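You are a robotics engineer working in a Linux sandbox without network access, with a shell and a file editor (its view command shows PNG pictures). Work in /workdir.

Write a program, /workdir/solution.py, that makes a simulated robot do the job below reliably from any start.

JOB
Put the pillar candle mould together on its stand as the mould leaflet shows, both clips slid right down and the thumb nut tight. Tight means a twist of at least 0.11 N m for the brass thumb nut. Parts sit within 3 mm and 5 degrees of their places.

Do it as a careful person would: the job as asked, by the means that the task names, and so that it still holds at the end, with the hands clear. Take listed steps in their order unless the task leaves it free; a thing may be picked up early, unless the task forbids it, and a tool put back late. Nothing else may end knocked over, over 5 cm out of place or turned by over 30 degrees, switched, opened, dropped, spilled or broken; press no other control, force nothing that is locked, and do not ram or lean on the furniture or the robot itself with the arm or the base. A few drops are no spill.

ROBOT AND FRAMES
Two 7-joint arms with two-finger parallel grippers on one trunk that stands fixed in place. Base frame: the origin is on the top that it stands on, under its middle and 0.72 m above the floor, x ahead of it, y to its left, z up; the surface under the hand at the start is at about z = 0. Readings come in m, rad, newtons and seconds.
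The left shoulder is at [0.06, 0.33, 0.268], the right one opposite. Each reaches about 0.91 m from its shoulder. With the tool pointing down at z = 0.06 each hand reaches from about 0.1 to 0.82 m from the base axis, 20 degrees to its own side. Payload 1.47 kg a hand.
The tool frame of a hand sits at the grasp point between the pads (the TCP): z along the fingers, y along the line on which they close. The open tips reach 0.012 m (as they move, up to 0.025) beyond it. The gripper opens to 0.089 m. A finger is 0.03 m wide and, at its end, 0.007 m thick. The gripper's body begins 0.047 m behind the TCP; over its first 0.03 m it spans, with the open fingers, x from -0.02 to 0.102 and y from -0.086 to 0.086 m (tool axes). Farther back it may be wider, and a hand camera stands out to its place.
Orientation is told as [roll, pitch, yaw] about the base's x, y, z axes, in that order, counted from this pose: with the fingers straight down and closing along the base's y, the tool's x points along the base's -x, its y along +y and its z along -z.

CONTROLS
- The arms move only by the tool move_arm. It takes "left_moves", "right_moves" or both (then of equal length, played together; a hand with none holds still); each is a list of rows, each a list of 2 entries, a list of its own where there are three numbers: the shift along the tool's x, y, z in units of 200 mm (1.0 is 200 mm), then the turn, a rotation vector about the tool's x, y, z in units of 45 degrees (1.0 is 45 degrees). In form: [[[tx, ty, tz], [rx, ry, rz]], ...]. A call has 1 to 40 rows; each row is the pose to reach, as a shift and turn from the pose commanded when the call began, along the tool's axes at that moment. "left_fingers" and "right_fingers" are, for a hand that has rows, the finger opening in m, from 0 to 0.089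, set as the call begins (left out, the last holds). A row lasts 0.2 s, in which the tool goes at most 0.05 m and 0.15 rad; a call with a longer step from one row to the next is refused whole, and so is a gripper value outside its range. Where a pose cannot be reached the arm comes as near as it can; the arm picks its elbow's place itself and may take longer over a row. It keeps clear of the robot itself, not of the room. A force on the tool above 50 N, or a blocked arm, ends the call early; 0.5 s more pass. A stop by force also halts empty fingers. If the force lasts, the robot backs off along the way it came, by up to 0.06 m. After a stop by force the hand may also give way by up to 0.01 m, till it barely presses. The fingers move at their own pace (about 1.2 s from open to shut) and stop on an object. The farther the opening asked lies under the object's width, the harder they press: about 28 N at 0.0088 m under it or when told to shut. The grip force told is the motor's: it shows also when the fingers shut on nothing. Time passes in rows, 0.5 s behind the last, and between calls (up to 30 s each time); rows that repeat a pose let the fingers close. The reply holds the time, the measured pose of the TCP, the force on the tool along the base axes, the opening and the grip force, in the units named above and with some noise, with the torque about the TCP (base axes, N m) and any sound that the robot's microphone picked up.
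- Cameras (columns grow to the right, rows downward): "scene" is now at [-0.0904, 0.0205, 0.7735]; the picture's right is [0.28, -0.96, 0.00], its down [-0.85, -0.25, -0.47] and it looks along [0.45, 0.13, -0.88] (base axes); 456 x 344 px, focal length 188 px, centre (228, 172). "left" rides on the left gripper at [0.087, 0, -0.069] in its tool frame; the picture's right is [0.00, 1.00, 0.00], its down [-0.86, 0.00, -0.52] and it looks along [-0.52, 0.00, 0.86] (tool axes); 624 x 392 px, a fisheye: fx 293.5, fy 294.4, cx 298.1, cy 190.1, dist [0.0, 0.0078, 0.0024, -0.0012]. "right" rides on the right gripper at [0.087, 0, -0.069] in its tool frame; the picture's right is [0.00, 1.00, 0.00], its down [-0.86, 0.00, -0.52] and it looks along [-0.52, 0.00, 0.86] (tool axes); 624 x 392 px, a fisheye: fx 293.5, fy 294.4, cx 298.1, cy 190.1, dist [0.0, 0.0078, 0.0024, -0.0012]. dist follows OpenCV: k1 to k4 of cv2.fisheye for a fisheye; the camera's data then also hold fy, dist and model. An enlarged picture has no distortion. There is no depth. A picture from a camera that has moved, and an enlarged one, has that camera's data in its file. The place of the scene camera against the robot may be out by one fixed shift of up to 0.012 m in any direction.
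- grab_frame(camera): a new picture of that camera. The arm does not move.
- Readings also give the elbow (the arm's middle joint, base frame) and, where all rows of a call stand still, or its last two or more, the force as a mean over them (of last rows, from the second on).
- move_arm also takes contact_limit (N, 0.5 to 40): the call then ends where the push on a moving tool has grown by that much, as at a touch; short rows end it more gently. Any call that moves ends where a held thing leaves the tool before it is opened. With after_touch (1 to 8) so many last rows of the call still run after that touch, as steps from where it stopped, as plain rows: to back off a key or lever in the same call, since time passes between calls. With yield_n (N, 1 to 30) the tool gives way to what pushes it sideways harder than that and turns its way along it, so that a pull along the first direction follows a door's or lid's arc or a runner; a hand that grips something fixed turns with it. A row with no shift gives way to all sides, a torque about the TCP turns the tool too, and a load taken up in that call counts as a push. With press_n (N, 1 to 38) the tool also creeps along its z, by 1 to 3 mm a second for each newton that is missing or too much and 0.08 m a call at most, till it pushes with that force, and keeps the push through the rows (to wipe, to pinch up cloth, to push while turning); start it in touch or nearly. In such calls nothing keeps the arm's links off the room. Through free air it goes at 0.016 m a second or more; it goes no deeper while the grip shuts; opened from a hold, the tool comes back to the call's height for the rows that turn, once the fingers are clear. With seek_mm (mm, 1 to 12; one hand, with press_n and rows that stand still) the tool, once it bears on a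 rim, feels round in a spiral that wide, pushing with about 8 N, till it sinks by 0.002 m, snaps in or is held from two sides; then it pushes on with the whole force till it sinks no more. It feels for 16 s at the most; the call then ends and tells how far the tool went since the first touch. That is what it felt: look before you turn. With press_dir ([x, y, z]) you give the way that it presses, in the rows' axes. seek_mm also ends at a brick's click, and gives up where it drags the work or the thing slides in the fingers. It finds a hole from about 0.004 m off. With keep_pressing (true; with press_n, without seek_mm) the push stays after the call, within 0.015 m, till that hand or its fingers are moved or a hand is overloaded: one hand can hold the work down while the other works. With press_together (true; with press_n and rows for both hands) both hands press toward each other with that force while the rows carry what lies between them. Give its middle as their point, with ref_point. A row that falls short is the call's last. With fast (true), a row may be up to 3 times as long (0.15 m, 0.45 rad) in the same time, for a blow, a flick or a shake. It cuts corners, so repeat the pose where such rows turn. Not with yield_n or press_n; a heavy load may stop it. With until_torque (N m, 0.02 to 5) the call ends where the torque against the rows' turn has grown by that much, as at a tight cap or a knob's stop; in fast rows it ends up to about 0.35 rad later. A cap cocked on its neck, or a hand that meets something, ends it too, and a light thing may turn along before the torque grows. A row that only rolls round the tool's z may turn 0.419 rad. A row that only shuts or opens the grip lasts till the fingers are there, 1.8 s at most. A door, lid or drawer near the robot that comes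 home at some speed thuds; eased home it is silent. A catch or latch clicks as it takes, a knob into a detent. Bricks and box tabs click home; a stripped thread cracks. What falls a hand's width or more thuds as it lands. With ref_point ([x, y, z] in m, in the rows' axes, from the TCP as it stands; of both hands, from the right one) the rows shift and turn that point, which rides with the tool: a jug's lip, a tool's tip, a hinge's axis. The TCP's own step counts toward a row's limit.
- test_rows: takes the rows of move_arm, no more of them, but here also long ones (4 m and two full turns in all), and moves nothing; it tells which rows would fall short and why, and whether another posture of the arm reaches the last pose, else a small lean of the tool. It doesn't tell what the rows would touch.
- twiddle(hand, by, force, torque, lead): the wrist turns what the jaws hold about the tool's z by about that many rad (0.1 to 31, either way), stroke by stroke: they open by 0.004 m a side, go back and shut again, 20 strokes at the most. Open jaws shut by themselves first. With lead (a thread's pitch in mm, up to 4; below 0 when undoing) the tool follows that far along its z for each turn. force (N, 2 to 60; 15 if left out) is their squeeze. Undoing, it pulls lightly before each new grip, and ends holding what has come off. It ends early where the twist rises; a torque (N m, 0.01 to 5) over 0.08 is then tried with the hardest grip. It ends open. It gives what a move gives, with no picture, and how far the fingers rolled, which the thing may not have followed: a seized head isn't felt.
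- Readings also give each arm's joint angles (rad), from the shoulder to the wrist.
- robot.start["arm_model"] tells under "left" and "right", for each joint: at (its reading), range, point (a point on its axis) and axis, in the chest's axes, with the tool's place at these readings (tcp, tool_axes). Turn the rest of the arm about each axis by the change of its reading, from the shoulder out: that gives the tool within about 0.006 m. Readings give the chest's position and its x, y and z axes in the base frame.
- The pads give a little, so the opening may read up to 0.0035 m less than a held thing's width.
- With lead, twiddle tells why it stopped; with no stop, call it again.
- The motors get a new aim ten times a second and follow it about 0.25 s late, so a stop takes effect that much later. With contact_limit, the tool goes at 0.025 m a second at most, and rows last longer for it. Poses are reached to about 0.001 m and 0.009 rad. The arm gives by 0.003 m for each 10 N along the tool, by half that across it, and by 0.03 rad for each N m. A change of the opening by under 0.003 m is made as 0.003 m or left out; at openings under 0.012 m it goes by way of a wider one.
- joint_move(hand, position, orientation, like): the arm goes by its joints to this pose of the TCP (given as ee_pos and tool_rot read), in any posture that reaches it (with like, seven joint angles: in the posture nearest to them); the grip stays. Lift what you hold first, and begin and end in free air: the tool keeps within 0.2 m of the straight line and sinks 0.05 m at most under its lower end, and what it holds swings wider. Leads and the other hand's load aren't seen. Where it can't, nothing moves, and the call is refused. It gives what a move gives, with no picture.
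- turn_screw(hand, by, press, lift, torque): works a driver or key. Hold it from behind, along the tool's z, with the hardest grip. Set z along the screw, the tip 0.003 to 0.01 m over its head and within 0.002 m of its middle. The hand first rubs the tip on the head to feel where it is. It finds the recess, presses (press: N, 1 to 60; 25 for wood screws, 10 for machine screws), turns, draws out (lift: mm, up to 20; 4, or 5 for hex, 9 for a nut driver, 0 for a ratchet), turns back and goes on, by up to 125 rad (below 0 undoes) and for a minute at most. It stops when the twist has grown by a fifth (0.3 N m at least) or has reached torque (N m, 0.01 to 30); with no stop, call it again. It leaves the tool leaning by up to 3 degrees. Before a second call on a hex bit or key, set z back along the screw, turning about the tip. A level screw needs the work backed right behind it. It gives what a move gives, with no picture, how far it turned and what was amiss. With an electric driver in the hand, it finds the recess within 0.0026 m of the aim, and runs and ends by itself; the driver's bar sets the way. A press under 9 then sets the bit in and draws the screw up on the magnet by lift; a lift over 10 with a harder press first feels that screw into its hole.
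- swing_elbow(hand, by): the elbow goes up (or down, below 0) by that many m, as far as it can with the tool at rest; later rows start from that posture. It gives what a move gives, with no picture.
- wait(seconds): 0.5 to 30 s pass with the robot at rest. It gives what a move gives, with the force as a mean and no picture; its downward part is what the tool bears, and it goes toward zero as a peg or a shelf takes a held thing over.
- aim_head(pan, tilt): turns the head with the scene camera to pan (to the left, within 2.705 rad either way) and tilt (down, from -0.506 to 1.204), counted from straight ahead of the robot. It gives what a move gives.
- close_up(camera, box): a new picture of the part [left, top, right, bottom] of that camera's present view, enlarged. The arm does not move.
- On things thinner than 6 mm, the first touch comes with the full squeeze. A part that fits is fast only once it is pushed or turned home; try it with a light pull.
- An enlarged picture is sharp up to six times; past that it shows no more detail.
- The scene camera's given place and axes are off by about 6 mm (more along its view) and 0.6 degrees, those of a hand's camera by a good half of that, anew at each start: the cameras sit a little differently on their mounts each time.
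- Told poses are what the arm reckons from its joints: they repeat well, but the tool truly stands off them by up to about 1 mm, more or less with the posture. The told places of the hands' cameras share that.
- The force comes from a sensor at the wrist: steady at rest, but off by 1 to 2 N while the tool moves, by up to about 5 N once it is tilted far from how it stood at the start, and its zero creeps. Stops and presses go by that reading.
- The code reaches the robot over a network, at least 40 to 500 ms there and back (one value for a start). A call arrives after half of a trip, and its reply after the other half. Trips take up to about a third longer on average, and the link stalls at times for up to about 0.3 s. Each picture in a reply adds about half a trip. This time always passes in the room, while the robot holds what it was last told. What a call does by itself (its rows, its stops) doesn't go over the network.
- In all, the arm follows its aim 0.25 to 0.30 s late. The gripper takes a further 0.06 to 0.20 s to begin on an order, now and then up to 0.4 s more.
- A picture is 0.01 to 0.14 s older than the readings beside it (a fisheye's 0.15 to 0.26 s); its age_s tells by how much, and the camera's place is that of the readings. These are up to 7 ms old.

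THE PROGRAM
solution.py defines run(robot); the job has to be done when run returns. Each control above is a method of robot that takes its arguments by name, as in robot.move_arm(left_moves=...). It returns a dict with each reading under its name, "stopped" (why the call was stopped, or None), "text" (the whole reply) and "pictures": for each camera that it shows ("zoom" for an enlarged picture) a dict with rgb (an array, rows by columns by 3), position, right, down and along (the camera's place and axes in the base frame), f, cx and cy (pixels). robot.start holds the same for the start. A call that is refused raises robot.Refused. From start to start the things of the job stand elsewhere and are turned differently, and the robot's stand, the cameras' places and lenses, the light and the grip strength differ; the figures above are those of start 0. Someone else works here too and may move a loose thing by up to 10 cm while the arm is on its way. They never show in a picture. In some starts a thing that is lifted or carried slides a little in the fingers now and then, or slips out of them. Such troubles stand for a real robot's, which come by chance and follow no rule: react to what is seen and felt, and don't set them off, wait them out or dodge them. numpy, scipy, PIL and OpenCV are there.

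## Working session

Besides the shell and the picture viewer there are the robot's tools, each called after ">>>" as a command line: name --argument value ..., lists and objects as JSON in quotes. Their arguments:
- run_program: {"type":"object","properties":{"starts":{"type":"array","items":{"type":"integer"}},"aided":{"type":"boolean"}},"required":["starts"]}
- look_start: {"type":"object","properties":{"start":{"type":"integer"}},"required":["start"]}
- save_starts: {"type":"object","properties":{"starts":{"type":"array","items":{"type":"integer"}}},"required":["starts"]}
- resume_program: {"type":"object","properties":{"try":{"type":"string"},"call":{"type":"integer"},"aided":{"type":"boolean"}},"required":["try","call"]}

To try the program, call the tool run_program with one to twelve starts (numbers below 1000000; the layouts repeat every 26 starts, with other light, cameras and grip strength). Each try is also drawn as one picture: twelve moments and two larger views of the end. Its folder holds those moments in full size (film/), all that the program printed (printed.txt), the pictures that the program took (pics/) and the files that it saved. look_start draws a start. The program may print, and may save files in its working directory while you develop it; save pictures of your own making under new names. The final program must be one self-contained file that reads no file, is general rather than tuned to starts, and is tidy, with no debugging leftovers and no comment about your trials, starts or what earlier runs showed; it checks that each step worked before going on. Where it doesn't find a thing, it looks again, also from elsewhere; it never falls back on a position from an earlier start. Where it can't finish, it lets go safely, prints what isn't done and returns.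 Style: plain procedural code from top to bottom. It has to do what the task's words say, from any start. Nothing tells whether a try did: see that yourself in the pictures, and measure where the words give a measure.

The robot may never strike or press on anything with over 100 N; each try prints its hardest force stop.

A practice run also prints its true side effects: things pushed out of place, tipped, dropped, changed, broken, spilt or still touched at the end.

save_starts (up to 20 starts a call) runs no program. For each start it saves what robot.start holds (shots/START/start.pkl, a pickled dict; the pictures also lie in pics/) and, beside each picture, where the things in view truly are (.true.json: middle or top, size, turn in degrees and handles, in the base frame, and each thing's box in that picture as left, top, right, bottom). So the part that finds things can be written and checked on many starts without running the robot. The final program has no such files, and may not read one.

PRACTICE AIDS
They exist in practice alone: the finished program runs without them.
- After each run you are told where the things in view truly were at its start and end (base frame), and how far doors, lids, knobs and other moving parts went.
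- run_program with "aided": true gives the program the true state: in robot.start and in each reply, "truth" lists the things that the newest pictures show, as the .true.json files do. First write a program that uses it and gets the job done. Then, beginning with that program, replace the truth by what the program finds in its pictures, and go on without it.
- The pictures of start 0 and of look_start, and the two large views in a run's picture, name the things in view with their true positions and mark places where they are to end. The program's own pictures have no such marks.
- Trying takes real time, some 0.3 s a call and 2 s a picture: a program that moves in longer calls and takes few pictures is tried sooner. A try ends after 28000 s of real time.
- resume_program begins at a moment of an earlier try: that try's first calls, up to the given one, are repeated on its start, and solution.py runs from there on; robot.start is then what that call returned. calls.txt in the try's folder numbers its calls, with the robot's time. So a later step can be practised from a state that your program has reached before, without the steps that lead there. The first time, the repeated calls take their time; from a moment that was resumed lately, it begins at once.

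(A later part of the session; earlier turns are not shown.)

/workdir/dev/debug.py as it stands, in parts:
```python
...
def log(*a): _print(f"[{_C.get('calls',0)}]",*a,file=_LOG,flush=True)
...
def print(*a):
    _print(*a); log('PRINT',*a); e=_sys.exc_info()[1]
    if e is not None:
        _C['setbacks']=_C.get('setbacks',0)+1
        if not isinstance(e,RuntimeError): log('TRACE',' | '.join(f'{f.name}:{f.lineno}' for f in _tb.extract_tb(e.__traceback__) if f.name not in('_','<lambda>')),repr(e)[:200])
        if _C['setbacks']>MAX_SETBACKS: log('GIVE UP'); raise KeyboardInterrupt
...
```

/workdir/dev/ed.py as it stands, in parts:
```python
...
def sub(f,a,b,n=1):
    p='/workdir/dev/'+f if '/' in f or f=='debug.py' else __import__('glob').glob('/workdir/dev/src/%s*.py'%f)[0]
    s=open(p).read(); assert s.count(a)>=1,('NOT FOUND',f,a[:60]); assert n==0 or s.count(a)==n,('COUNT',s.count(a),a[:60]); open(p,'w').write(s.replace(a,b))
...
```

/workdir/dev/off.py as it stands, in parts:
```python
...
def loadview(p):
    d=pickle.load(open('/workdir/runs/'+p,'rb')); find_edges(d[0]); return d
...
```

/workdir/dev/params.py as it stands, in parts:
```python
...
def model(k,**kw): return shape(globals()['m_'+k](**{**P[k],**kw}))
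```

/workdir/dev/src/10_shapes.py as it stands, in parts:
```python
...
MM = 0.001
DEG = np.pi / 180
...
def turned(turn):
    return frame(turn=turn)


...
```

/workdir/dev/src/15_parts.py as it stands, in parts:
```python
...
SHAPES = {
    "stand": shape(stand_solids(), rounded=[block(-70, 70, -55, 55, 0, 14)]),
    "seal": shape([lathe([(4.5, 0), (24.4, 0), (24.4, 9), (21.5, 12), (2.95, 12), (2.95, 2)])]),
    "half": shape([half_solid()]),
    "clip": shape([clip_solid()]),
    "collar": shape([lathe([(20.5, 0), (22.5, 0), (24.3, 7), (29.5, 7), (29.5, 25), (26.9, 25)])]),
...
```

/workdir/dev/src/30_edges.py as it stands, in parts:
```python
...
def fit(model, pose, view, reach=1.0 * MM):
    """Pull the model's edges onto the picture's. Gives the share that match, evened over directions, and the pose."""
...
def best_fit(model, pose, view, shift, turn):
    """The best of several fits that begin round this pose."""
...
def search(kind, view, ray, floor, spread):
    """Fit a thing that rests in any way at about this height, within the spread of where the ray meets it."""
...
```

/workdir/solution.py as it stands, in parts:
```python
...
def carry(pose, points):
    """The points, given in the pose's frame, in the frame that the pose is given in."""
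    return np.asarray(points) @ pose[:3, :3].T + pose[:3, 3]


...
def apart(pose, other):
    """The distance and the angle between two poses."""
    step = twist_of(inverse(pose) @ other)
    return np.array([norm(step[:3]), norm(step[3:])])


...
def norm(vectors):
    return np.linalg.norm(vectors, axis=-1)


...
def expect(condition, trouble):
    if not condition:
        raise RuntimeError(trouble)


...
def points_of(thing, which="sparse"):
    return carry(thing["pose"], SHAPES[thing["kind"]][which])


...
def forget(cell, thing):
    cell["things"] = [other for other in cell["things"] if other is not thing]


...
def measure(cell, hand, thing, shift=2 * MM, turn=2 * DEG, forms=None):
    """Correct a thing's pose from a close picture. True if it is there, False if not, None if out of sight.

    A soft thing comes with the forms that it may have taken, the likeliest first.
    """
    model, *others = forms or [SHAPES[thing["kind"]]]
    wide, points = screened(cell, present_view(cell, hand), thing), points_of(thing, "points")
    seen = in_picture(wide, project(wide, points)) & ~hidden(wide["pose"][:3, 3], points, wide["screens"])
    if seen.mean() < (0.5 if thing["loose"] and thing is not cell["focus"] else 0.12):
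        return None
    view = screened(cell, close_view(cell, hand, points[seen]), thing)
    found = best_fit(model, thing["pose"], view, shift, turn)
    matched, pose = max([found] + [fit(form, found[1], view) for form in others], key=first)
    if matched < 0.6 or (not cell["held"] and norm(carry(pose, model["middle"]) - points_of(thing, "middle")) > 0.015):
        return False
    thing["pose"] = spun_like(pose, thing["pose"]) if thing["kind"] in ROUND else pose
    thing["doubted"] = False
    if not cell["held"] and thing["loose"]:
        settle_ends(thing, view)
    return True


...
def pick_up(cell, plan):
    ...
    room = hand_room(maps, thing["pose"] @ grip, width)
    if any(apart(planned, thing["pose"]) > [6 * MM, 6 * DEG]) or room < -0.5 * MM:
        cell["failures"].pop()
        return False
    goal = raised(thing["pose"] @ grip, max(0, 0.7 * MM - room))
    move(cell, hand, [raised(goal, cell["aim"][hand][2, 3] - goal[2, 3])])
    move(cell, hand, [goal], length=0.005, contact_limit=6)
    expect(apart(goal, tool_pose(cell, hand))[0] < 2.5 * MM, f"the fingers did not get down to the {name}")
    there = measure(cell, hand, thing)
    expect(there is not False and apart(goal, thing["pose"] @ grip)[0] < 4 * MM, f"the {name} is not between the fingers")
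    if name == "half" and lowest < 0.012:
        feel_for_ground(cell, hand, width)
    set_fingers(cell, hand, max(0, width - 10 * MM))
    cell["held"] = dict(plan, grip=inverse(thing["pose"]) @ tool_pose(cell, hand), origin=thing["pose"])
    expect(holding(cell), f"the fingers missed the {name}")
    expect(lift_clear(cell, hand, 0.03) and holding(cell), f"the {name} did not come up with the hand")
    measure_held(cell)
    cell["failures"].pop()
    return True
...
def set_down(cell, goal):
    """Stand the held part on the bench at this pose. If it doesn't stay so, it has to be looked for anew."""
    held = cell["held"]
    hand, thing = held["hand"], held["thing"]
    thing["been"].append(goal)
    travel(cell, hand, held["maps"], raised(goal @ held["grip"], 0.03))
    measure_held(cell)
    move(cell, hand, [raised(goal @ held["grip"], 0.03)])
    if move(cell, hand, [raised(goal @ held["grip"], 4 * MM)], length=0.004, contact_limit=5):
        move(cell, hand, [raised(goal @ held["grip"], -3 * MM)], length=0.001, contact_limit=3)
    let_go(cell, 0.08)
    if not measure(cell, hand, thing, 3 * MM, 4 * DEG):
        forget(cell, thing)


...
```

View /tmp/a.png

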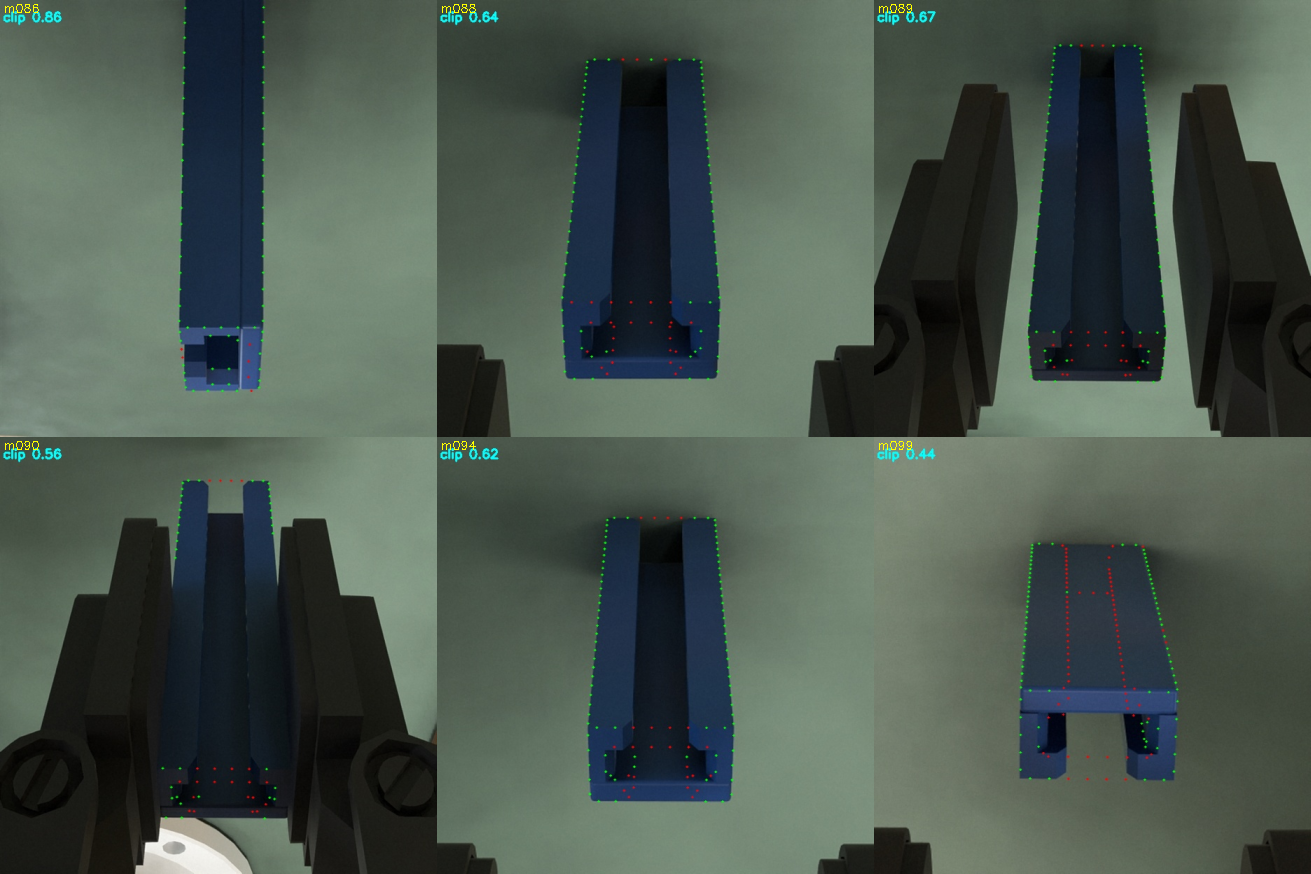

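```bash
cd /workdir && cat dev/src/30_edges.py; cat dev/ed.py dev/off.py dev/build.py
```

```text
# ---------------------------------------------------------------- measuring a part by its edges

def project(view, points):
    local = (points - view["pose"][:3, 3]) @ view["pose"][:3, :3]
    if view["fisheye"]:
        off_axis = np.maximum(norm(local[..., :2]), 1e-9)
        angle = np.arctan2(off_axis, local[..., 2])
        scale = angle * (1 + angle ** 2 * np.polyval(view["dist"][::-1], angle ** 2)) / off_axis
    else:
        scale = 1 / np.maximum(local[..., 2], 0.01)
    return local[..., :2] * scale[..., None] * view["focal"] + view["centre"]


def sample(image, pixels):
    flat = np.float32(pixels).reshape(-1, 2)
    rows = -(-len(flat) // 1000)
    grid = np.resize(flat, (rows, 1000, 2))
    values = cv2.remap(image, grid, None, cv2.INTER_LINEAR, borderMode=cv2.BORDER_REPLICATE)
    return values.reshape(-1, *image.shape[2:])[:len(flat)].reshape(*pixels.shape[:-1], *image.shape[2:])


def in_picture(view, pixels, border=3):
    size = np.array(view["rgb"].shape[1::-1])
    return np.all((pixels > border) & (pixels < size - 1 - border), axis=-1)


def find_edges(view):
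    """Add the picture's colour edges to the view, and for 12 directions a map of the nearest one."""
    smooth = cv2.GaussianBlur(np.sqrt(np.float32(view["rgb"]) + 20), (0, 0), 1.2)
    gx, gy = cv2.Scharr(smooth, -1, 1, 0) / 32, cv2.Scharr(smooth, -1, 0, 1) / 32
    xx, yy, xy = (gx * gx).sum(2), (gy * gy).sum(2), (gx * gy).sum(2)
    strength = np.sqrt((xx + yy + np.hypot(xx - yy, 2 * xy)) / 2)
    rows, columns = np.nonzero(strength > max(0.06, 3.5 * np.percentile(strength, 40)))
    direction = np.arctan2(2 * xy, xx - yy)[rows, columns] / 2
    normals = np.c_[np.cos(direction), np.sin(direction)]
    step = normals / np.abs(normals).max(1, keepdims=True)
    pixels, peak = np.c_[columns, rows], strength[rows, columns]
    ahead, behind = sample(strength, pixels + step), sample(strength, pixels - step)
    flanks = np.minimum(sample(strength, pixels + 2.5 * normals), sample(strength, pixels - 2.5 * normals))
    crest = (peak > ahead) & (peak >= behind) & (flanks < 0.6 * peak)
    shift = (ahead - behind)[crest] / (2 * (2 * peak - ahead - behind)[crest])
    pixels, direction = pixels[crest], direction[crest]
    view["edge_points"] = np.vstack([[-1e4, -1e4], pixels + step[crest] * shift[:, None]])
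    view["edge_normals"] = np.vstack([[1, 0], normals[crest]])
    view["edge_strength"] = np.r_[0, peak[crest]]
    gaps, nearest = [], []
    for k in range(12):
        chosen = np.flatnonzero(np.abs(np.sin(direction - k * np.pi / 12)) < np.sin(18 * DEG))
        blank = np.ones(strength.shape, np.uint8)
        blank[pixels[chosen, 1], pixels[chosen, 0]] = 0
        gap, label = cv2.distanceTransformWithLabels(blank, cv2.DIST_L2, 5, labelType=cv2.DIST_LABEL_PIXEL)
        gap[[0, -1]] = gap[:, [0, -1]] = 1e3
        gaps.append(np.minimum(gap, 1e3))
        nearest.append(np.int32(np.r_[0, chosen + 1])[label])
    view["gaps"], view["nearest"] = np.array(gaps), np.array(nearest)


def edge_index(view, points, runs):
    """Where model edge points fall in the edge maps, with their pixels and their normals in the picture."""
    pixels = project(view, points)
    along = unit(project(view, points + runs * 1e-4) - pixels)
    normals = along[..., ::-1] * [1, -1]
    bins = np.rint(np.arctan2(normals[..., 1], normals[..., 0]) * 12 / np.pi).astype(int) % 12
    cell = np.rint(np.clip(pixels, 0, np.array(view["rgb"].shape[1::-1]) - 1)).astype(int)
    return (bins, cell[..., 1], cell[..., 0]), pixels, normals


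def hidden(eye, points, triangles):
    corners = triangles - eye
    corners = corners[np.linalg.det(corners) < -1e-13]
    weights = np.float32(np.linalg.inv(corners).transpose(2, 0, 1)) @ np.float32(points - eye).T
    return ((weights.min(0) > 0) & (weights.sum(0) > 1.003)).any(0)


def outline(model, pose, view):
    """The edge points of the model, and their directions, that this view shows."""
    eye = carry(inverse(pose), view["pose"][:3, 3])
    left, right = ((normal * unit(eye - model["points"])).sum(1) for normal in model["normals"])
    crease = model["sharp"] & (np.minimum(left, right) > 0.06)
    chosen = np.flatnonzero(crease | (left * right < 0))
    points = model["points"][chosen]
    screens = np.vstack([model["triangles"], carry(inverse(pose), view["screens"])])
    chosen = chosen[~hidden(eye, points, screens) & in_picture(view, project(view, carry(pose, points)))]
    return model["points"][chosen], model["runs"][chosen]


def pixel_size(view, point):
    return norm(point - view["pose"][:3, 3]) / view["focal"][0]


def mismatch(view, poses, points, runs, reach):
    """For each pose, the mean gap between model and picture edges, as a share of the reach in pixels."""
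    turns = poses[:, :3, :3].transpose(0, 2, 1)
    index = edge_index(view, points @ turns + poses[:, None, :3, 3], runs @ turns)[0]
    return np.minimum(view["gaps"][index] / reach, 1).mean(1)


def jiggle(model, pose, view, shift, turn, seed=0):
    """The best match among random poses that lie ever closer round the best one so far."""
    chance = np.random.default_rng(seed)
    size, sight = pixel_size(view, pose[:3, 3]), unit(pose[:3, 3] - view["pose"][:3, 3])
    for scale in (1, 0.7, 0.45, 0.3, 0.2):
        points, runs = outline(model, pose, view)
        if len(points) < 20:
            break
        some = chance.permutation(len(points))[:90]
        steps = chance.normal(size=(400, 6)) * scale * np.repeat([shift, turn], 3)
        steps[:, :3] += np.outer(chance.normal(size=len(steps)), 2 * scale * shift * sight)
        steps[0] = 0
        poses = np.tile(pose, (len(steps), 1, 1))
        poses[:, :3, :3] = Rotation.from_rotvec(steps[:, 3:]).as_matrix() @ pose[:3, :3]
        poses[:, :3, 3] = carry(pose, points.mean(0)) + steps[:, :3] - poses[:, :3, :3] @ points.mean(0)
        reach = max(2.5, 1.2 * scale * shift / size)
        pose = poses[np.argmin(mismatch(view, poses, points[some], runs[some], reach))]
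    return pose


def fit(model, pose, view, reach=1.0 * MM):
    """Pull the model's edges onto the picture's. Gives the share that match, evened over directions, and the pose."""
    start, size = pose, pixel_size(view, pose[:3, 3])
    prior = np.diag(np.repeat([1 / (3 * MM), 1 / (5 * DEG)], 3) ** 2)
    final = max(0.8, 0.1 * MM / size)
    for step, width in enumerate(np.r_[np.geomspace(max(reach / size, final), final, 12), [final] * 3]):
        if step % 4 == 0:
            points, runs = outline(model, pose, view)
            if len(points) < 20:
                return 0.0, start
        index, pixels, normals = edge_index(view, carry(pose, points), runs @ pose[:3, :3].T)
        nearest = view["nearest"][index]
        offsets = view["edge_points"][nearest] - pixels
        gaps = (offsets * normals).sum(1)
        misses = np.maximum(np.abs(gaps), norm(offsets) - 1.5)
        weights = np.minimum(1, view["edge_strength"][nearest] / 0.2) / (1 + (misses / width) ** 2) ** 2 / width ** 2
        slopes = np.array([((project(view, carry(nudged(pose, small), points)) - pixels) * normals).sum(1)
                           for small in np.eye(6) * 1e-6]).T / 1e-6
        information = slopes.T @ (slopes * weights[:, None]) + prior
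        pull = slopes.T @ (weights * gaps) - prior @ twist_of(inverse(start) @ pose)
        pose = nudged(pose, np.linalg.solve(information, pull))
    alike = (abs(normals @ normals.T) > np.cos(15 * DEG)).mean(1)
    return np.average(np.exp(-(misses / (2.5 * final)) ** 2), weights=1 / np.maximum(alike, 0.2)), pose


def best_fit(model, pose, view, shift, turn):
    """The best of several fits that begin round this pose."""
    best = fit(model, pose, view)
    for seed in range(8):
        if best[0] > (0.9 if seed < 2 else 0.8):
            break
        start, scale = (best[1], 0.5) if seed % 2 else (pose, 1 + seed / 4)
        best = max(best, fit(model, jiggle(model, start, view, scale * shift, scale * turn, seed), view), key=first)
    return best


def share_shown(model, pose, view):
    """How much of the edges that face the camera is in the picture and not behind something else."""
    unhindered = dict(view, screens=view["screens"][:0], focal=view["focal"] / 100, centre=np.array([50, 50]))
    return len(outline(model, pose, view)[0]) / max(1, len(outline(model, pose, unhindered)[0]))


def search(kind, view, ray, floor, spread):
    """Fit a thing that rests in any way at about this height, within the spread of where the ray meets it."""
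    model, eye, guesses = SHAPES[kind], view["pose"][:3, 3], []
    steps = np.arange(-spread, spread + MM, 3 * MM)
    shifts = np.array([(x, y, 0) for x in steps for y in steps if np.hypot(x, y) < spread + MM])
    corner = np.array(view["rgb"].shape[1::-1]) - 1
    for quarters in RESTS[kind]:
        rest = raised(resting(kind, quarters), floor)
        upright = abs(rest[2, 2]) > 0.5
        height = {"stand": 0.014, "half": 0.08 if upright else 0.02}.get(kind, carry(rest, model["middle"])[2])
        spot = (eye + ray * (height - eye[2]) / ray[2]) * [1, 1, 0]
        for yaw in range(0, 1 if kind in ROUND and upright else 180 if kind in ("stand", "bar") else 360, 10):
            pose = frame(spot, yaw * DEG * Z) @ rest
            points, runs = outline(model, pose, dict(view, screens=view["screens"][:0]))
            some = np.unique(np.rint(points / (4 * MM)) @ [1, 1e3, 1e6], return_index=True)[1]
            if len(some) < 15:
                continue
            points = carry(pose, points[some])
            index, pixels, _ = edge_index(view, points, runs[some] @ pose[:3, :3].T)
            slopes = np.array([project(view, points + MM * axis) - pixels for axis in (X, Y, Z)]) / MM
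            moved = np.rint(np.clip(pixels + np.tensordot(shifts, slopes, 1), 0, corner)).astype(int)
            gaps = view["gaps"][index[0], moved[..., 1], moved[..., 0]] * pixel_size(view, spot)
            costs = np.minimum(gaps, 5 * MM).mean(1)
            guesses.append((costs.min(), frame(shifts[costs.argmin()]) @ pose))
    fits = [fit(model, jiggle(model, pose, view, 3 * MM, 7 * DEG), view) for _, pose in sorted(guesses, key=first)[:7]]
    matched, pose = max(fits, key=lambda found: found[0] * share_shown(model, found[1], view) ** 0.4, default=(0.0, None))
    return best_fit(model, pose, view, 3 * MM, 7 * DEG) if matched > 0.25 else (matched, pose)


def edge_support(model, pose, view):
    """Above zero where the picture shows most of the model's visible edges, below where it doesn't."""
    points, runs = outline(model, pose, view)
    gaps = view["gaps"][edge_index(view, carry(pose, points), runs @ pose[:3, :3].T)[0]]
    return np.sum((gaps < max(2.1, 0.35 * MM / pixel_size(view, pose[:3, 3]))) - 0.5)
import re
def sub(f,a,b,n=1):
    p='/workdir/dev/'+f if '/' in f or f=='debug.py' else __import__('glob').glob('/workdir/dev/src/%s*.py'%f)[0]
    s=open(p).read(); assert s.count(a)>=1,('NOT FOUND',f,a[:60]); assert n==0 or s.count(a)==n,('COUNT',s.count(a),a[:60]); open(p,'w').write(s.replace(a,b))
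def func(f,name,new):
    p=__import__('glob').glob('/workdir/dev/src/%s*.py'%f)[0]; s=open(p).read()
    m=re.search(r'^def %s\(.*?(?=^\S(?<!\))|\Z)'%name,s[s.index('def %s('%name):][0:0]+s,flags=re.S|re.M)
    i=s.index('\ndef %s('%name)+1; m=re.search(r'\n\n\n(?=\S)|\n*\Z',s[i:]); j=i+m.start()
    open(p,'w').write(s[:i]+new.strip('\n')+s[j:] if new.strip() else s[:i]+s[j:].lstrip('\n'))
import glob,pickle,time
exec('\n\n'.join(open(f).read() for f in sorted(glob.glob('/workdir/dev/src/*.py'))))
np.set_printoptions(suppress=True,linewidth=200,precision=2)
def show(p): return f"{np.round(p[:3,3]*1e3,1).tolist()} {np.round(Rotation.from_matrix(p[:3,:3]).as_euler('xyz',degrees=True),1).tolist()}"
class Fake:
    class Refused(Exception): pass
    def test_rows(s,**k): return dict(text='ok')
def loadcell(p):
    c=pickle.load(open(p if p[0]=='/' else '/workdir/runs/'+p,'rb')); r=Fake(); r.start=c.pop('start'); g=new_ground(); g.update({k:np.float32(x) for k,x in c['ground'].items()})
    g['wall']=np.max(g['spots'][(g['bench']>g['board']).sum(1)>30,0,0]); c.setdefault('last fitted',None)
    c.setdefault('failures',[]); c.update(robot=r,held=None,ground=g); return c
def loadview(p):
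    d=pickle.load(open('/workdir/runs/'+p,'rb')); find_edges(d[0]); return d
def showplan(p):
    if not p: return print('NONE')
    print(p['hand'],'w',round(p['width']*1e3),'grip',show(p['grip']),'goal',show(p['goal']),'tilts',[round(angle_between(-Z,(e@p['grip'])[:3,2])/DEG) for e in (p['thing']['pose'],p['goal'])])
def crop(c,t,r=90,out='/tmp/r.png',h=None):
    h=relief(c) if h is None else h; i,j=map_index(h,points_of(t,'middle')); im=cv2.applyColorMap(np.uint8(np.sqrt(np.clip(h[i-r:i+r,j-r:j+r],0,.28)/.28)*255),cv2.COLORMAP_TURBO)[::-1,::-1]
    cv2.imwrite(out,cv2.resize(im,(624,624),interpolation=cv2.INTER_NEAREST))
def overlay(v,m,pose,txt='',edges=False):
    im=v['rgb'][:,:,::-1].copy()
    if edges:
        q=np.rint(v['edge_points'][1:]).astype(int).clip(0,np.array(im.shape[1::-1])-1); im[q[:,1],q[:,0]]=(255,0,255)
    p,r=outline(m,pose,v)
    if len(p):
        idx,px,n=edge_index(v,carry(pose,p),r@pose[:3,:3].T)
        for q,g in zip(px,v['gaps'][idx]): cv2.circle(im,tuple(int(x*16) for x in q),26,(0,255,0) if g<2.1 else (0,0,255),-1,cv2.LINE_AA,4)
    cv2.putText(im,txt,(4,30),0,0.7,(255,255,0),2); return cv2.copyMakeBorder(im,0,624-im.shape[0],0,624-im.shape[1],0) if max(im.shape[:2])<=624 else cv2.resize(im,(624,624))
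def sheet(ims,cols=3,sc=0.6,out='/tmp/a.png'):
    while len(ims)%cols: ims.append(ims[0]*0)
    cv2.imwrite(out,cv2.resize(np.vstack([np.hstack(ims[j:j+cols]) for j in range(0,len(ims),cols)]),None,fx=sc,fy=sc,interpolation=cv2.INTER_AREA))
def redo(names,edges=False):
    ims=[]
    for n in names:
        v,k,a=loadview(n.replace('_','_start')+'.pkl'); t=time.time(); r=search(k,v,*a); print(n,k,'%.2f'%r[0],show(r[1]),'spread %.0f %.1fs'%(a[2]*1e3,time.time()-t)); ims.append(overlay(v,SHAPES[k],r[1],n+' %.2f'%r[0],edges))
    return ims
def set_fingers(*a): pass
def why(c,t,hand,goal=None,wsel=None):
    maps=surroundings(c,t); G,W,C,F=grips_for(t['kind']); E=(t['pose'] if goal is None else goal)@G; S=strain(c,hand,E); out=[]
    for k in np.flatnonzero(np.isfinite(S)):
        if wsel and not wsel(G[k],W[k]): continue
        f,b=hand_points(W[k],open_gap(W[k])); q=carry(E[k],np.vstack([f,b])); r=norm(q[:,:2]-shoulder(c,hand)[:2])-np.where(q[:,2]<.095,.086,.073)
        e=min(headroom(widen1(maps),E[k],f)-.8*MM,headroom(maps['w6'],E[k],b)-2.8*MM)
        out.append((min(r.min(),0)+min(e,0),round(r.min()*1e3,1),round(e*1e3,1),round(W[k]*1e3),show(G[k]),round(C[k],1),round(S[k],1)))
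    for o in sorted(out,key=lambda o:(-o[0],o[5]+o[6]))[:8]: print('  base %s room %s w%s %s cost %s strain %s'%o[1:])
def widen1(m):
    if 'w1' not in m: m['w1']=widened(m['exact'],1); m['w6']=widened(m['exact'],6)
    return m['w1']
import sys,glob,re,zlib,base64,pickle
# build.py [final] [survey] [resume=path/cellN.pkl] [extra=file]
s='\n\n\n'.join(open(f).read().strip('\n') for f in sorted(glob.glob('/workdir/dev/src/*.py')))+'\n'
if 'final' not in sys.argv:
    s+=open('/workdir/dev/debug.py').read()
    if 'survey' in sys.argv: s+='STOP_AFTER_SURVEY=True\n'
    for a in sys.argv:
        if a.startswith('resume='):
            c=pickle.load(open(a[7:],'rb')); c={k:c[k] for k in('hands','mount','things','ground')}
            s+='import zlib,base64\nRESUME=zlib.decompress(base64.b64decode(%r))\n'%base64.b64encode(zlib.compress(pickle.dumps(c)))
for a in sys.argv:
    if a.startswith('extra='): s+=open(a[6:]).read()
open('/workdir/solution.py','w').write(s); compile(s,'s','exec')
```

```bash
cd /workdir && cat > /tmp/t.py <<'EOF'
exec(open('/workdir/dev/off.py').read())
import re
for lg in sorted(glob.glob('/workdir/runs/02[5-9]*/log.txt')):
    d=lg.split('/')[-2]
    for l in open(lg):
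        m=re.search(r'(m\d+) clip (held)? ?(0\.\d+) d=',l)
        if m and 0.4<float(m[3])<0.7:
            try: v,k,p,a=loadview(f'{d}/{m[1]}.pkl')
            except Exception as e: continue
            f=best_fit(SHAPES['clip'],p,v,*(a or (2*MM,2*DEG))); r=fit(SHAPES['clip'],f[1]@turned(np.pi*Z),v)
            print(d,m[1],m[2] or '','%.2f rev %.2f'%(f[0],r[0]))
EOF
python3 /tmp/t.py; grep -hE "m[0-9]+ clip " runs/02[5-9]*/log.txt | grep -oE " 0\.[0-9]+ d| 1\.00 d" | awk '{printf "%.1f\n", int($1*10)/10}' | sort | uniq -c
```

```text
029_start29 m103  0.41 rev 0.77
029_start38 m070  0.67 rev 0.91
029_start38 m088  0.64 rev 0.81
029_start38 m089  0.67 rev 0.85
029_start38 m090 held 0.56 rev 0.79
029_start38 m091 held 0.57 rev 0.79
029_start38 m092 held 0.58 rev 0.78
029_start38 m093 held 0.61 rev 0.78
029_start38 m094  0.62 rev 0.87
029_start38 m099  0.44 rev 0.88
      2 0.4
      3 0.5
      5 0.6
     73 0.7
    415 0.8
    104 0.9
```

```bash
cd /workdir && cat > /tmp/e.py <<'EOF'
import sys; sys.path.insert(0,'/workdir/dev')
from ed import *
sub('40','''    if matched < 0.6 or (not cell["held"] and norm(carry(pose, model["middle"]) - points_of(thing, "middle")) > 0.015):
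''','''    if thing["kind"] == "clip" and not cell["held"]:
        # Its outline is the same back to front; only the inner edges tell.
        reverse = fit(model, pose @ turned(np.pi * Z), view)
        if reverse[0] > matched + 0.1:
            matched, pose = reverse
    if matched < 0.6 or (not cell["held"] and norm(carry(pose, model["middle"]) - points_of(thing, "middle")) > 0.015):
''')
sub('60','''    there = measure(cell, hand, thing)
    expect(there is not False and apart(goal, thing["pose"] @ grip)[0] < 4 * MM, f"the {name} is not between the fingers")
''','''    there = measure(cell, hand, thing) is not False and all(apart(goal, thing["pose"] @ grip) < [4 * MM, 20 * DEG])
    expect(there, f"the {name} is not between the fingers")
''')
sub('60','''    if not measure(cell, hand, thing, 3 * MM, 4 * DEG):
        forget(cell, thing)
''','''    if not measure(cell, hand, thing, 3 * MM, 4 * DEG) or any(apart(goal, thing["pose"]) > [8 * MM, 12 * DEG]):
        forget(cell, thing)
''')
EOF
python3 /tmp/e.py; python3 dev/build.py final; awk 'length>120{print FILENAME": "FNR": "length": "$0}' dev/src/*.py; cat > dev/lint.py <<'EOF'
import ast,re,builtins
s=open('/workdir/solution.py').read(); t=ast.parse(s)
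top=set()
for n in t.body:
    if isinstance(n,ast.FunctionDef): top.add(n.name)
    elif isinstance(n,ast.Assign): top|={x.id for g in n.targets for x in ast.walk(g) if isinstance(x,ast.Name)}
    elif isinstance(n,(ast.Import,ast.ImportFrom)): top|={a.asname or a.name for a in n.names}
loads={x.id for x in ast.walk(t) if isinstance(x,ast.Name) and isinstance(x.ctx,ast.Load)}
print('unused top',top-loads)
for f in t.body:
    if isinstance(f,ast.FunctionDef):
        st={x.id for x in ast.walk(f) if isinstance(x,ast.Name) and isinstance(x.ctx,ast.Store)}|{x.arg for x in ast.walk(f) if isinstance(x,ast.arg)}|{x.name for x in ast.walk(f) if isinstance(x,ast.FunctionDef) and x is not f}
        ld={x.id for x in ast.walk(f) if isinstance(x,ast.Name) and isinstance(x.ctx,ast.Load)}
        if st-ld-{'_'}: print('unused',f.name,st-ld-{'_'})
        if ld-st-top-set(dir(builtins)): print('UNDEFINED',f.name,ld-st-top-set(dir(builtins)))
        if st&top: print('shadows',f.name,st&top)
print(len(s.split('\n')),'lines')
EOF
python3 dev/lint.py
```

```text
dev/src/20_arms.py: 249: 127:     view = view_from(cell, hand, cell["robot"].close_up(camera=hand, box=box.astype(int).ravel().tolist())["pictures"]["zoom"])
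dev/src/30_edges.py: 185: 122:     matched, pose = max(fits, key=lambda found: found[0] * share_shown(model, found[1], view) ** 0.4, default=(0.0, None))
dev/src/40_seeing.py: 165: 121:         socket_matched, socket = best_fit(SHAPES["socket"], spun_like(frame(pose[:3, 3]), pose), around, 2 * MM, 3 * DEG)
dev/src/40_seeing.py: 181: 123:     coloured = sample(np.float32(mask), project(view, points)).mean() > (0.1 if COLOURS[thing["kind"]] == "grey" else 0.25)
dev/src/45_ground.py: 86: 126:     """Places on the bare bench, each with a cost that grows with the way there and on to the stand, and with lack of room."""
dev/src/50_planning.py: 30: 122:         face = np.array([(x, 0, z) for x in np.linspace(-1, 1, 5) for z in np.linspace(-1, 1, 9)]) * [size[0], 0, size[1]]
dev/src/60_handling.py: 14: 121:     return not cell["reading"]["stopped"] and move(cell, hand, [outward @ cell["aim"][hand], outward @ top], length=0.01)
dev/src/60_handling.py: 24: 122:         goal = frame(middle, (yaw + turn * DEG) * Z) @ turned(np.pi * X) @ turned(tilt * DEG * Y) @ frame((0.04, 0, -0.1))
dev/src/60_handling.py: 200: 121:     seats = [stand_pose(cell) @ seat @ turned(k * np.pi * Z) for seat in SEATS[kind] for k in range(1 + (kind == "bar"))]
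dev/src/60_handling.py: 233: 124:     poses = [raised(end, top) @ turned(yaw * DEG * Z) @ turned(np.pi * X) @ frame(aside * np.sign(tilt) * X, tilt * DEG * Y)
dev/src/60_handling.py: 255: 123:     hand, goal = reach_with_empty_hand(cell, maps, [seat @ turned(yaw * DEG * Z) @ grip for yaw in range(0, 360, 15)], gap)
unused top set()
shadows extrude {'outline'}
shadows block {'outline'}
shadows shape {'run'}
shadows clip_solid {'outline'}
shadows fit {'alike'}
UNDEFINED attempt {'trouble'}
1761 lines
```

```bash
cd /workdir && grep -h "twiddle" runs/0[12]*/log.txt | sed -E 's/^\[[0-9]+\] +//; s/[0-9]+\.[0-9]+/N/g; s/[0-9]+/n/g' | sort | uniq -c | sort -rn | cut -c1-420; grep -h "twiddle" runs/029*/log.txt | cut -c1-300 | tail -8
```

```text
     32 twiddle ['fingers rolled: N', 'strokes: n']
     28 twiddle ['fingers rolled: N', 'strokes: n', 'stopped: the twist at the wrist rose to the torque asked for']
      2 twiddle ['head pan, tilt: [N, N]', 'fingers rolled: N', 'strokes: n']
      1 twiddle ['head pan, tilt: [N, N]', 'fingers rolled: N', 'strokes: n', 'stopped: the twist at the wrist rose to the torque asked for']
[672]       twiddle ['fingers rolled: 19.199', 'strokes: 7']
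[679]       twiddle ['fingers rolled: 18.326', 'strokes: 8', 'stopped: the twist at the wrist rose to the torque asked for']
[638]       twiddle ['fingers rolled: 19.199', 'strokes: 7']
[645]       twiddle ['fingers rolled: 18.291', 'strokes: 8', 'stopped: the twist at the wrist rose to the torque asked for']
[546]       twiddle ['fingers rolled: 19.199', 'strokes: 7']
[553]       twiddle ['fingers rolled: 18.326', 'strokes: 8', 'stopped: the twist at the wrist rose to the torque asked for']
[749]       twiddle ['fingers rolled: 19.199', 'strokes: 7']
[756]       twiddle ['fingers rolled: 18.326', 'strokes: 8', 'stopped: the twist at the wrist rose to the torque asked for']
```

```bash
cd /workdir && grep -n twiddle runs/029_start27/calls.txt | cut -c1-200; grep twiddle runs/029_start27/log.txt; cat > solution.py <<'EOF'
import numpy as np
def run(robot):
    r=robot.start; hand=min(('left','right'),key=lambda h:r[h+'_ee_pos'][2])
    def nut(r): 
        t=[t for t in (r.get('truth') or []) if 'nut' in str(t.get('name',t))]
        return t[0] if t else None
    print(hand,r[hand+'_opening'],r[hand+'_moment'],nut(r))
    r=robot.move_arm(**{hand+'_moves':[[[0,0,0],[0,0,0]]]*8,hand+'_fingers':0.0}); print(r[hand+'_grip_force'],r[hand+'_moment'],nut(r))
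    for k in range(12):
        r=robot.move_arm(**{hand+'_moves':[[[0,0,0],[0,0,1.0/45]]]*3}); n=nut(r)
        print(k+1,r[hand+'_tool_rot'][2],r[hand+'_moment'][2],{a:b for a,b in n.items() if 'turn' in a} if n else None)
        if abs(r[hand+'_moment'][2])>0.2: break
EOF
```

```text
554:554 1286.0 s twiddle
561:561 1373.8 s twiddle
[554]       twiddle ['fingers rolled: 19.373', 'strokes: 7']
[561]       twiddle ['fingers rolled: 18.5', 'strokes: 8', 'stopped: the twist at the wrist rose to the torque asked for']
```

>>> resume_program --try "029_start27" --call 561 --aided true

```text
start 27: the program ran to its end; ended at 1381 s after 4 calls; force stops 0; side effects: mould nut is still touched; picture: runs/030_start27/film.png
truly, at the start (base frame, m): red rubber seal middle [0.251, 0.248, 0.012], turned 75.0 degrees; mould half middle [0.177, 0.417, 0.046], turned -140.0 degrees; blue mould clip middle [0.26, -0.2, 0.041], turned -90.0 degrees; mould half middle [0.245, 0.372, 0.046], turned -88.0 degrees; blue mould clip middle [0.26, -0.135, 0.041], turned -90.0 degrees; yellow pouring collar middle [0.137, 0.224, 0.017], turned 115.0 degrees; centring bar middle [0.179, -0.14, 0.011], turned 103.0 degrees; brass thumb nut middle [0.135, -0.259, 0.012], turned 176.0 degrees; mould leaflet middle [0.515, -0.227, 0.133], turned -88.0 degrees; mould clip board middle [0.21, -0.2, 0.012], turned -90.0 degrees; mould stand middle [0.185, 0.01, 0.066], turned -90.0 degrees
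truly, at the end (base frame, m): red rubber seal middle [0.185, 0.01, 0.02], turned -106.0 degrees; mould half middle [0.171, 0.01, 0.054], turned 90.0 degrees; blue mould clip middle [0.186, -0.029, 0.057], turned -89.0 degrees; mould half middle [0.199, 0.01, 0.054], turned -90.0 degrees; blue mould clip middle [0.185, 0.048, 0.057], turned 89.0 degrees; yellow pouring collar middle [0.185, 0.01, 0.099], turned 113.0 degrees; centring bar middle [0.185, 0.01, 0.117], turned 89.0 degrees; brass thumb nut middle [0.185, 0.01, 0.128], turned -166.0 degrees; mould stand middle [0.185, 0.01, 0.066], turned -90.0 degrees; mould clip board middle [0.21, -0.2, 0.012], turned -90.0 degrees; drilled craft stick middle [0.27, 0.548, 0.015], turned -90.0 degrees; mould shell board middle [0.212, 0.323, 0.003], turned -88.0 degrees; drilled craft stick middle [0.27, 0.596, 0.015], turned -90.0 degrees; sticky-footed wick middle [0.15, 0.551, 0.037], turned 0.0 degrees; stick board middle [0.27, 0.62, 0.007], turned -90.0 degrees; drilled craft stick middle [0.27, 0.644, 0.015], turned -90.0 degrees
right 0.0384 [0.11, -0.01, 0.01] {'name': 'brass thumb nut', 'centre': [0.185, 0.01, 0.128], 'size': [0.026, 0.026, 0.012], 'yaw': -166.0, 'tilt': 0, 'foot_top_z': [0.122, 0.134]}
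28.1 [0.14, -0.04, 0.05] {'name': 'brass thumb nut', 'centre': [0.185, 0.01, 0.128], 'size': [0.026, 0.026, 0.012], 'yaw': -166.0, 'tilt': 0, 'foot_top_z': [0.122, 0.134]}
1 2.6 0.13 {}
2 2.587 0.17 {}
3 2.565 0.23 {}
```

```bash
cd /workdir && cat > solution.py <<'EOF'
import numpy as np
def run(robot):
    r=robot.start; hand=min(('left','right'),key=lambda h:r[h+'_ee_pos'][2])
    def nut(r): 
        t=[t for t in (r.get('truth') or []) if 'nut' in t['name']]
        return t[0]['yaw'] if t else None
    out=[('open',r[hand+'_moment'][2],nut(r))]
    r=robot.move_arm(**{hand+'_moves':[[[0,0,0],[0,0,0]]]*8,hand+'_fingers':0.0}); out.append(('shut',r[hand+'_moment'][2],nut(r)))
    a=0
    for d in [0.5]*10+[3]*10:
        a+=d; r=robot.move_arm(**{hand+'_moves':[[[0,0,0],[0,0,-d/45]]]*3}); out.append((a,r[hand+'_moment'][2],nut(r)))
    print(out)
EOF
```

```text
(no output)
```

>>> resume_program --try "029_start27" --call 561 --aided true

```text
start 27: the program ran to its end; ended at 1405 s after 21 calls; force stops 0; side effects: mould nut is still touched; picture: runs/031_start27/film.png
truly, at the start (base frame, m): red rubber seal middle [0.251, 0.248, 0.012], turned 75.0 degrees; mould half middle [0.177, 0.417, 0.046], turned -140.0 degrees; blue mould clip middle [0.26, -0.2, 0.041], turned -90.0 degrees; mould half middle [0.245, 0.372, 0.046], turned -88.0 degrees; blue mould clip middle [0.26, -0.135, 0.041], turned -90.0 degrees; yellow pouring collar middle [0.137, 0.224, 0.017], turned 115.0 degrees; centring bar middle [0.179, -0.14, 0.011], turned 103.0 degrees; brass thumb nut middle [0.135, -0.259, 0.012], turned 176.0 degrees; mould leaflet middle [0.515, -0.227, 0.133], turned -88.0 degrees; mould clip board middle [0.21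, -0.2, 0.012], turned -90.0 degrees; mould stand middle [0.185, 0.01, 0.066], turned -90.0 degrees
truly, at the end (base frame, m): mould half middle [0.171, 0.01, 0.054], turned 90.0 degrees; blue mould clip middle [0.186, -0.029, 0.057], turned -89.0 degrees; mould half middle [0.199, 0.01, 0.054], turned -90.0 degrees; blue mould clip middle [0.185, 0.048, 0.057], turned 89.0 degrees; yellow pouring collar middle [0.185, 0.01, 0.1], turned 113.0 degrees; centring bar middle [0.185, 0.01, 0.117], turned 89.0 degrees; brass thumb nut middle [0.185, 0.01, 0.128], turned -133.0 degrees; mould stand middle [0.185, 0.01, 0.066], turned -90.0 degrees; mould clip board middle [0.21, -0.2, 0.012], turned -90.0 degrees; drilled craft stick middle [0.27, 0.548, 0.015], turned -90.0 degrees; mould shell board middle [0.212, 0.323, 0.003], turned -88.0 degrees; drilled craft stick middle [0.27, 0.596, 0.015], turned -90.0 degrees; sticky-footed wick middle [0.15, 0.551, 0.037], turned 0.0 degrees; stick board middle [0.27, 0.62, 0.007], turned -90.0 degrees; drilled craft stick middle [0.27, 0.644, 0.015], turned -90.0 degrees; sticky-footed wick middle [0.15, 0.597, 0.037], turned 0.0 degrees
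[('open', 0.01, -166.0), ('shut', 0.05, -166.0), (0.5, -0.21, -166.0), (1.0, -0.2, -166.0), (1.5, -0.21, -166.0), (2.0, -0.21, -165.0), (2.5, -0.17, -165.0), (3.0, -0.2, -165.0), (3.5, -0.22, -164.0), (4.0, -0.16, -164.0), (4.5, -0.17, -163.0), (5.0, -0.14, -163.0), (8.0, -0.11, -160.0), (11.0, -0.14, -157.0), (14.0, -0.07, -154.0), (17.0, -0.03, -151.0), (20.0, -0.07, -148.0), (23.0, -0.06, -144.0), (26.0, -0.06, -142.0), (29.0, 0.07, -139.0), (32.0, 0.06, -136.0), (35.0, -0.02, -133.0)]
```

>>> resume_program --try "029_start36" --call 553 --aided true

```text
start 36: the program ran to its end; ended at 1345 s after 21 calls; force stops 0; side effects: mould nut is still touched; picture: runs/032_start36/film.png
truly, at the start (base frame, m): red rubber seal middle [0.286, 0.195, 0.011], turned -9.0 degrees; mould half middle [0.191, 0.311, 0.045], turned 6.0 degrees; blue mould clip middle [0.306, -0.262, 0.041], turned -101.0 degrees; mould half middle [0.307, 0.328, 0.046], turned -23.0 degrees; blue mould clip middle [0.319, -0.198, 0.041], turned -101.0 degrees; yellow pouring collar middle [0.198, 0.229, 0.019], turned 69.0 degrees; centring bar middle [0.288, -0.338, 0.011], turned -132.0 degrees; brass thumb nut middle [0.242, -0.293, 0.012], turned -87.0 degrees; mould stand middle [0.235, -0.04, 0.066], turned -90.0 degrees; mould leaflet middle [0.533, -0.355, 0.133], turned -91.0 degrees; mould clip board middle [0.257, -0.252, 0.012], turned -101.0 degrees
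truly, at the end (base frame, m): red rubber seal middle [0.235, -0.04, 0.02], turned 47.0 degrees; mould half middle [0.221, -0.041, 0.054], turned 90.0 degrees; blue mould clip middle [0.235, -0.079, 0.057], turned -90.0 degrees; mould half middle [0.249, -0.041, 0.054], turned -90.0 degrees; blue mould clip middle [0.234, -0.003, 0.057], turned 89.0 degrees; yellow pouring collar middle [0.236, -0.041, 0.1], turned 155.0 degrees; centring bar middle [0.235, -0.04, 0.117], turned 90.0 degrees; brass thumb nut middle [0.235, -0.04, 0.128], turned -71.0 degrees; mould stand middle [0.235, -0.04, 0.066], turned -90.0 degrees; mould clip board middle [0.257, -0.252, 0.012], turned -101.0 degrees; drilled craft stick middle [0.32, 0.498, 0.015], turned -90.0 degrees; sticky-footed wick middle [0.2, 0.501, 0.037], turned 0.0 degrees; drilled craft stick middle [0.32, 0.546, 0.015], turned -90.0 degrees; mould shell board middle [0.274, 0.309, 0.003], turned -95.0 degrees; sticky-footed wick middle [0.2, 0.547, 0.037], turned 0.0 degrees; stick board middle [0.32, 0.57, 0.007], turned -90.0 degrees
[('open', 0.01, -104.0), ('shut', 0.03, -104.0), (0.5, -0.16, -104.0), (1.0, -0.21, -104.0), (1.5, -0.23, -104.0), (2.0, -0.21, -104.0), (2.5, -0.19, -103.0), (3.0, -0.18, -103.0), (3.5, -0.22, -102.0), (4.0, -0.15, -102.0), (4.5, -0.19, -102.0), (5.0, -0.23, -101.0), (8.0, -0.1, -98.0), (11.0, -0.06, -95.0), (14.0, -0.09, -92.0), (17.0, -0.05, -89.0), (20.0, -0.03, -86.0), (23.0, 0.0, -83.0), (26.0, -0.08, -80.0), (29.0, 0.02, -77.0), (32.0, -0.05, -74.0), (35.0, 0.0, -71.0)]
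```

```bash
cd /workdir; for f in runs/02[2-9]*/log.txt; do echo -n "$(basename $(dirname $f)) "; grep twiddle $f | grep -oE "rolled: [0-9.]+" | awk '{s+=$2; printf "%s ",$2} END{print "sum",s}'; done | grep -v " sum $" | awk '{print $1,$NF}' | tr '\n' ';'; grep -h twiddle runs/029_start36/calls.txt
```

```text
022_start14 37.525;025_start1 37.856;025_start17 37.193;025_start2 37.525;025_start21 37.508;025_start22 37.839;025_start3 37.508;025_start7 37.909;026_start13 37.508;026_start15 37.508;026_start18 37.856;026_start19 37.508;026_start20 37.508;026_start23 37.508;026_start4 37.525;026_start6 37.508;026_start8 37.49;026_start9 37.525;028_start33 37.682;028_start37 38.765;028_start43 38.589;029_start27 37.873;029_start29 37.525;029_start30 37.49;029_start36 37.525;029_start38 37.525;546 1229.2 s twiddle
553 1315.2 s twiddle
```

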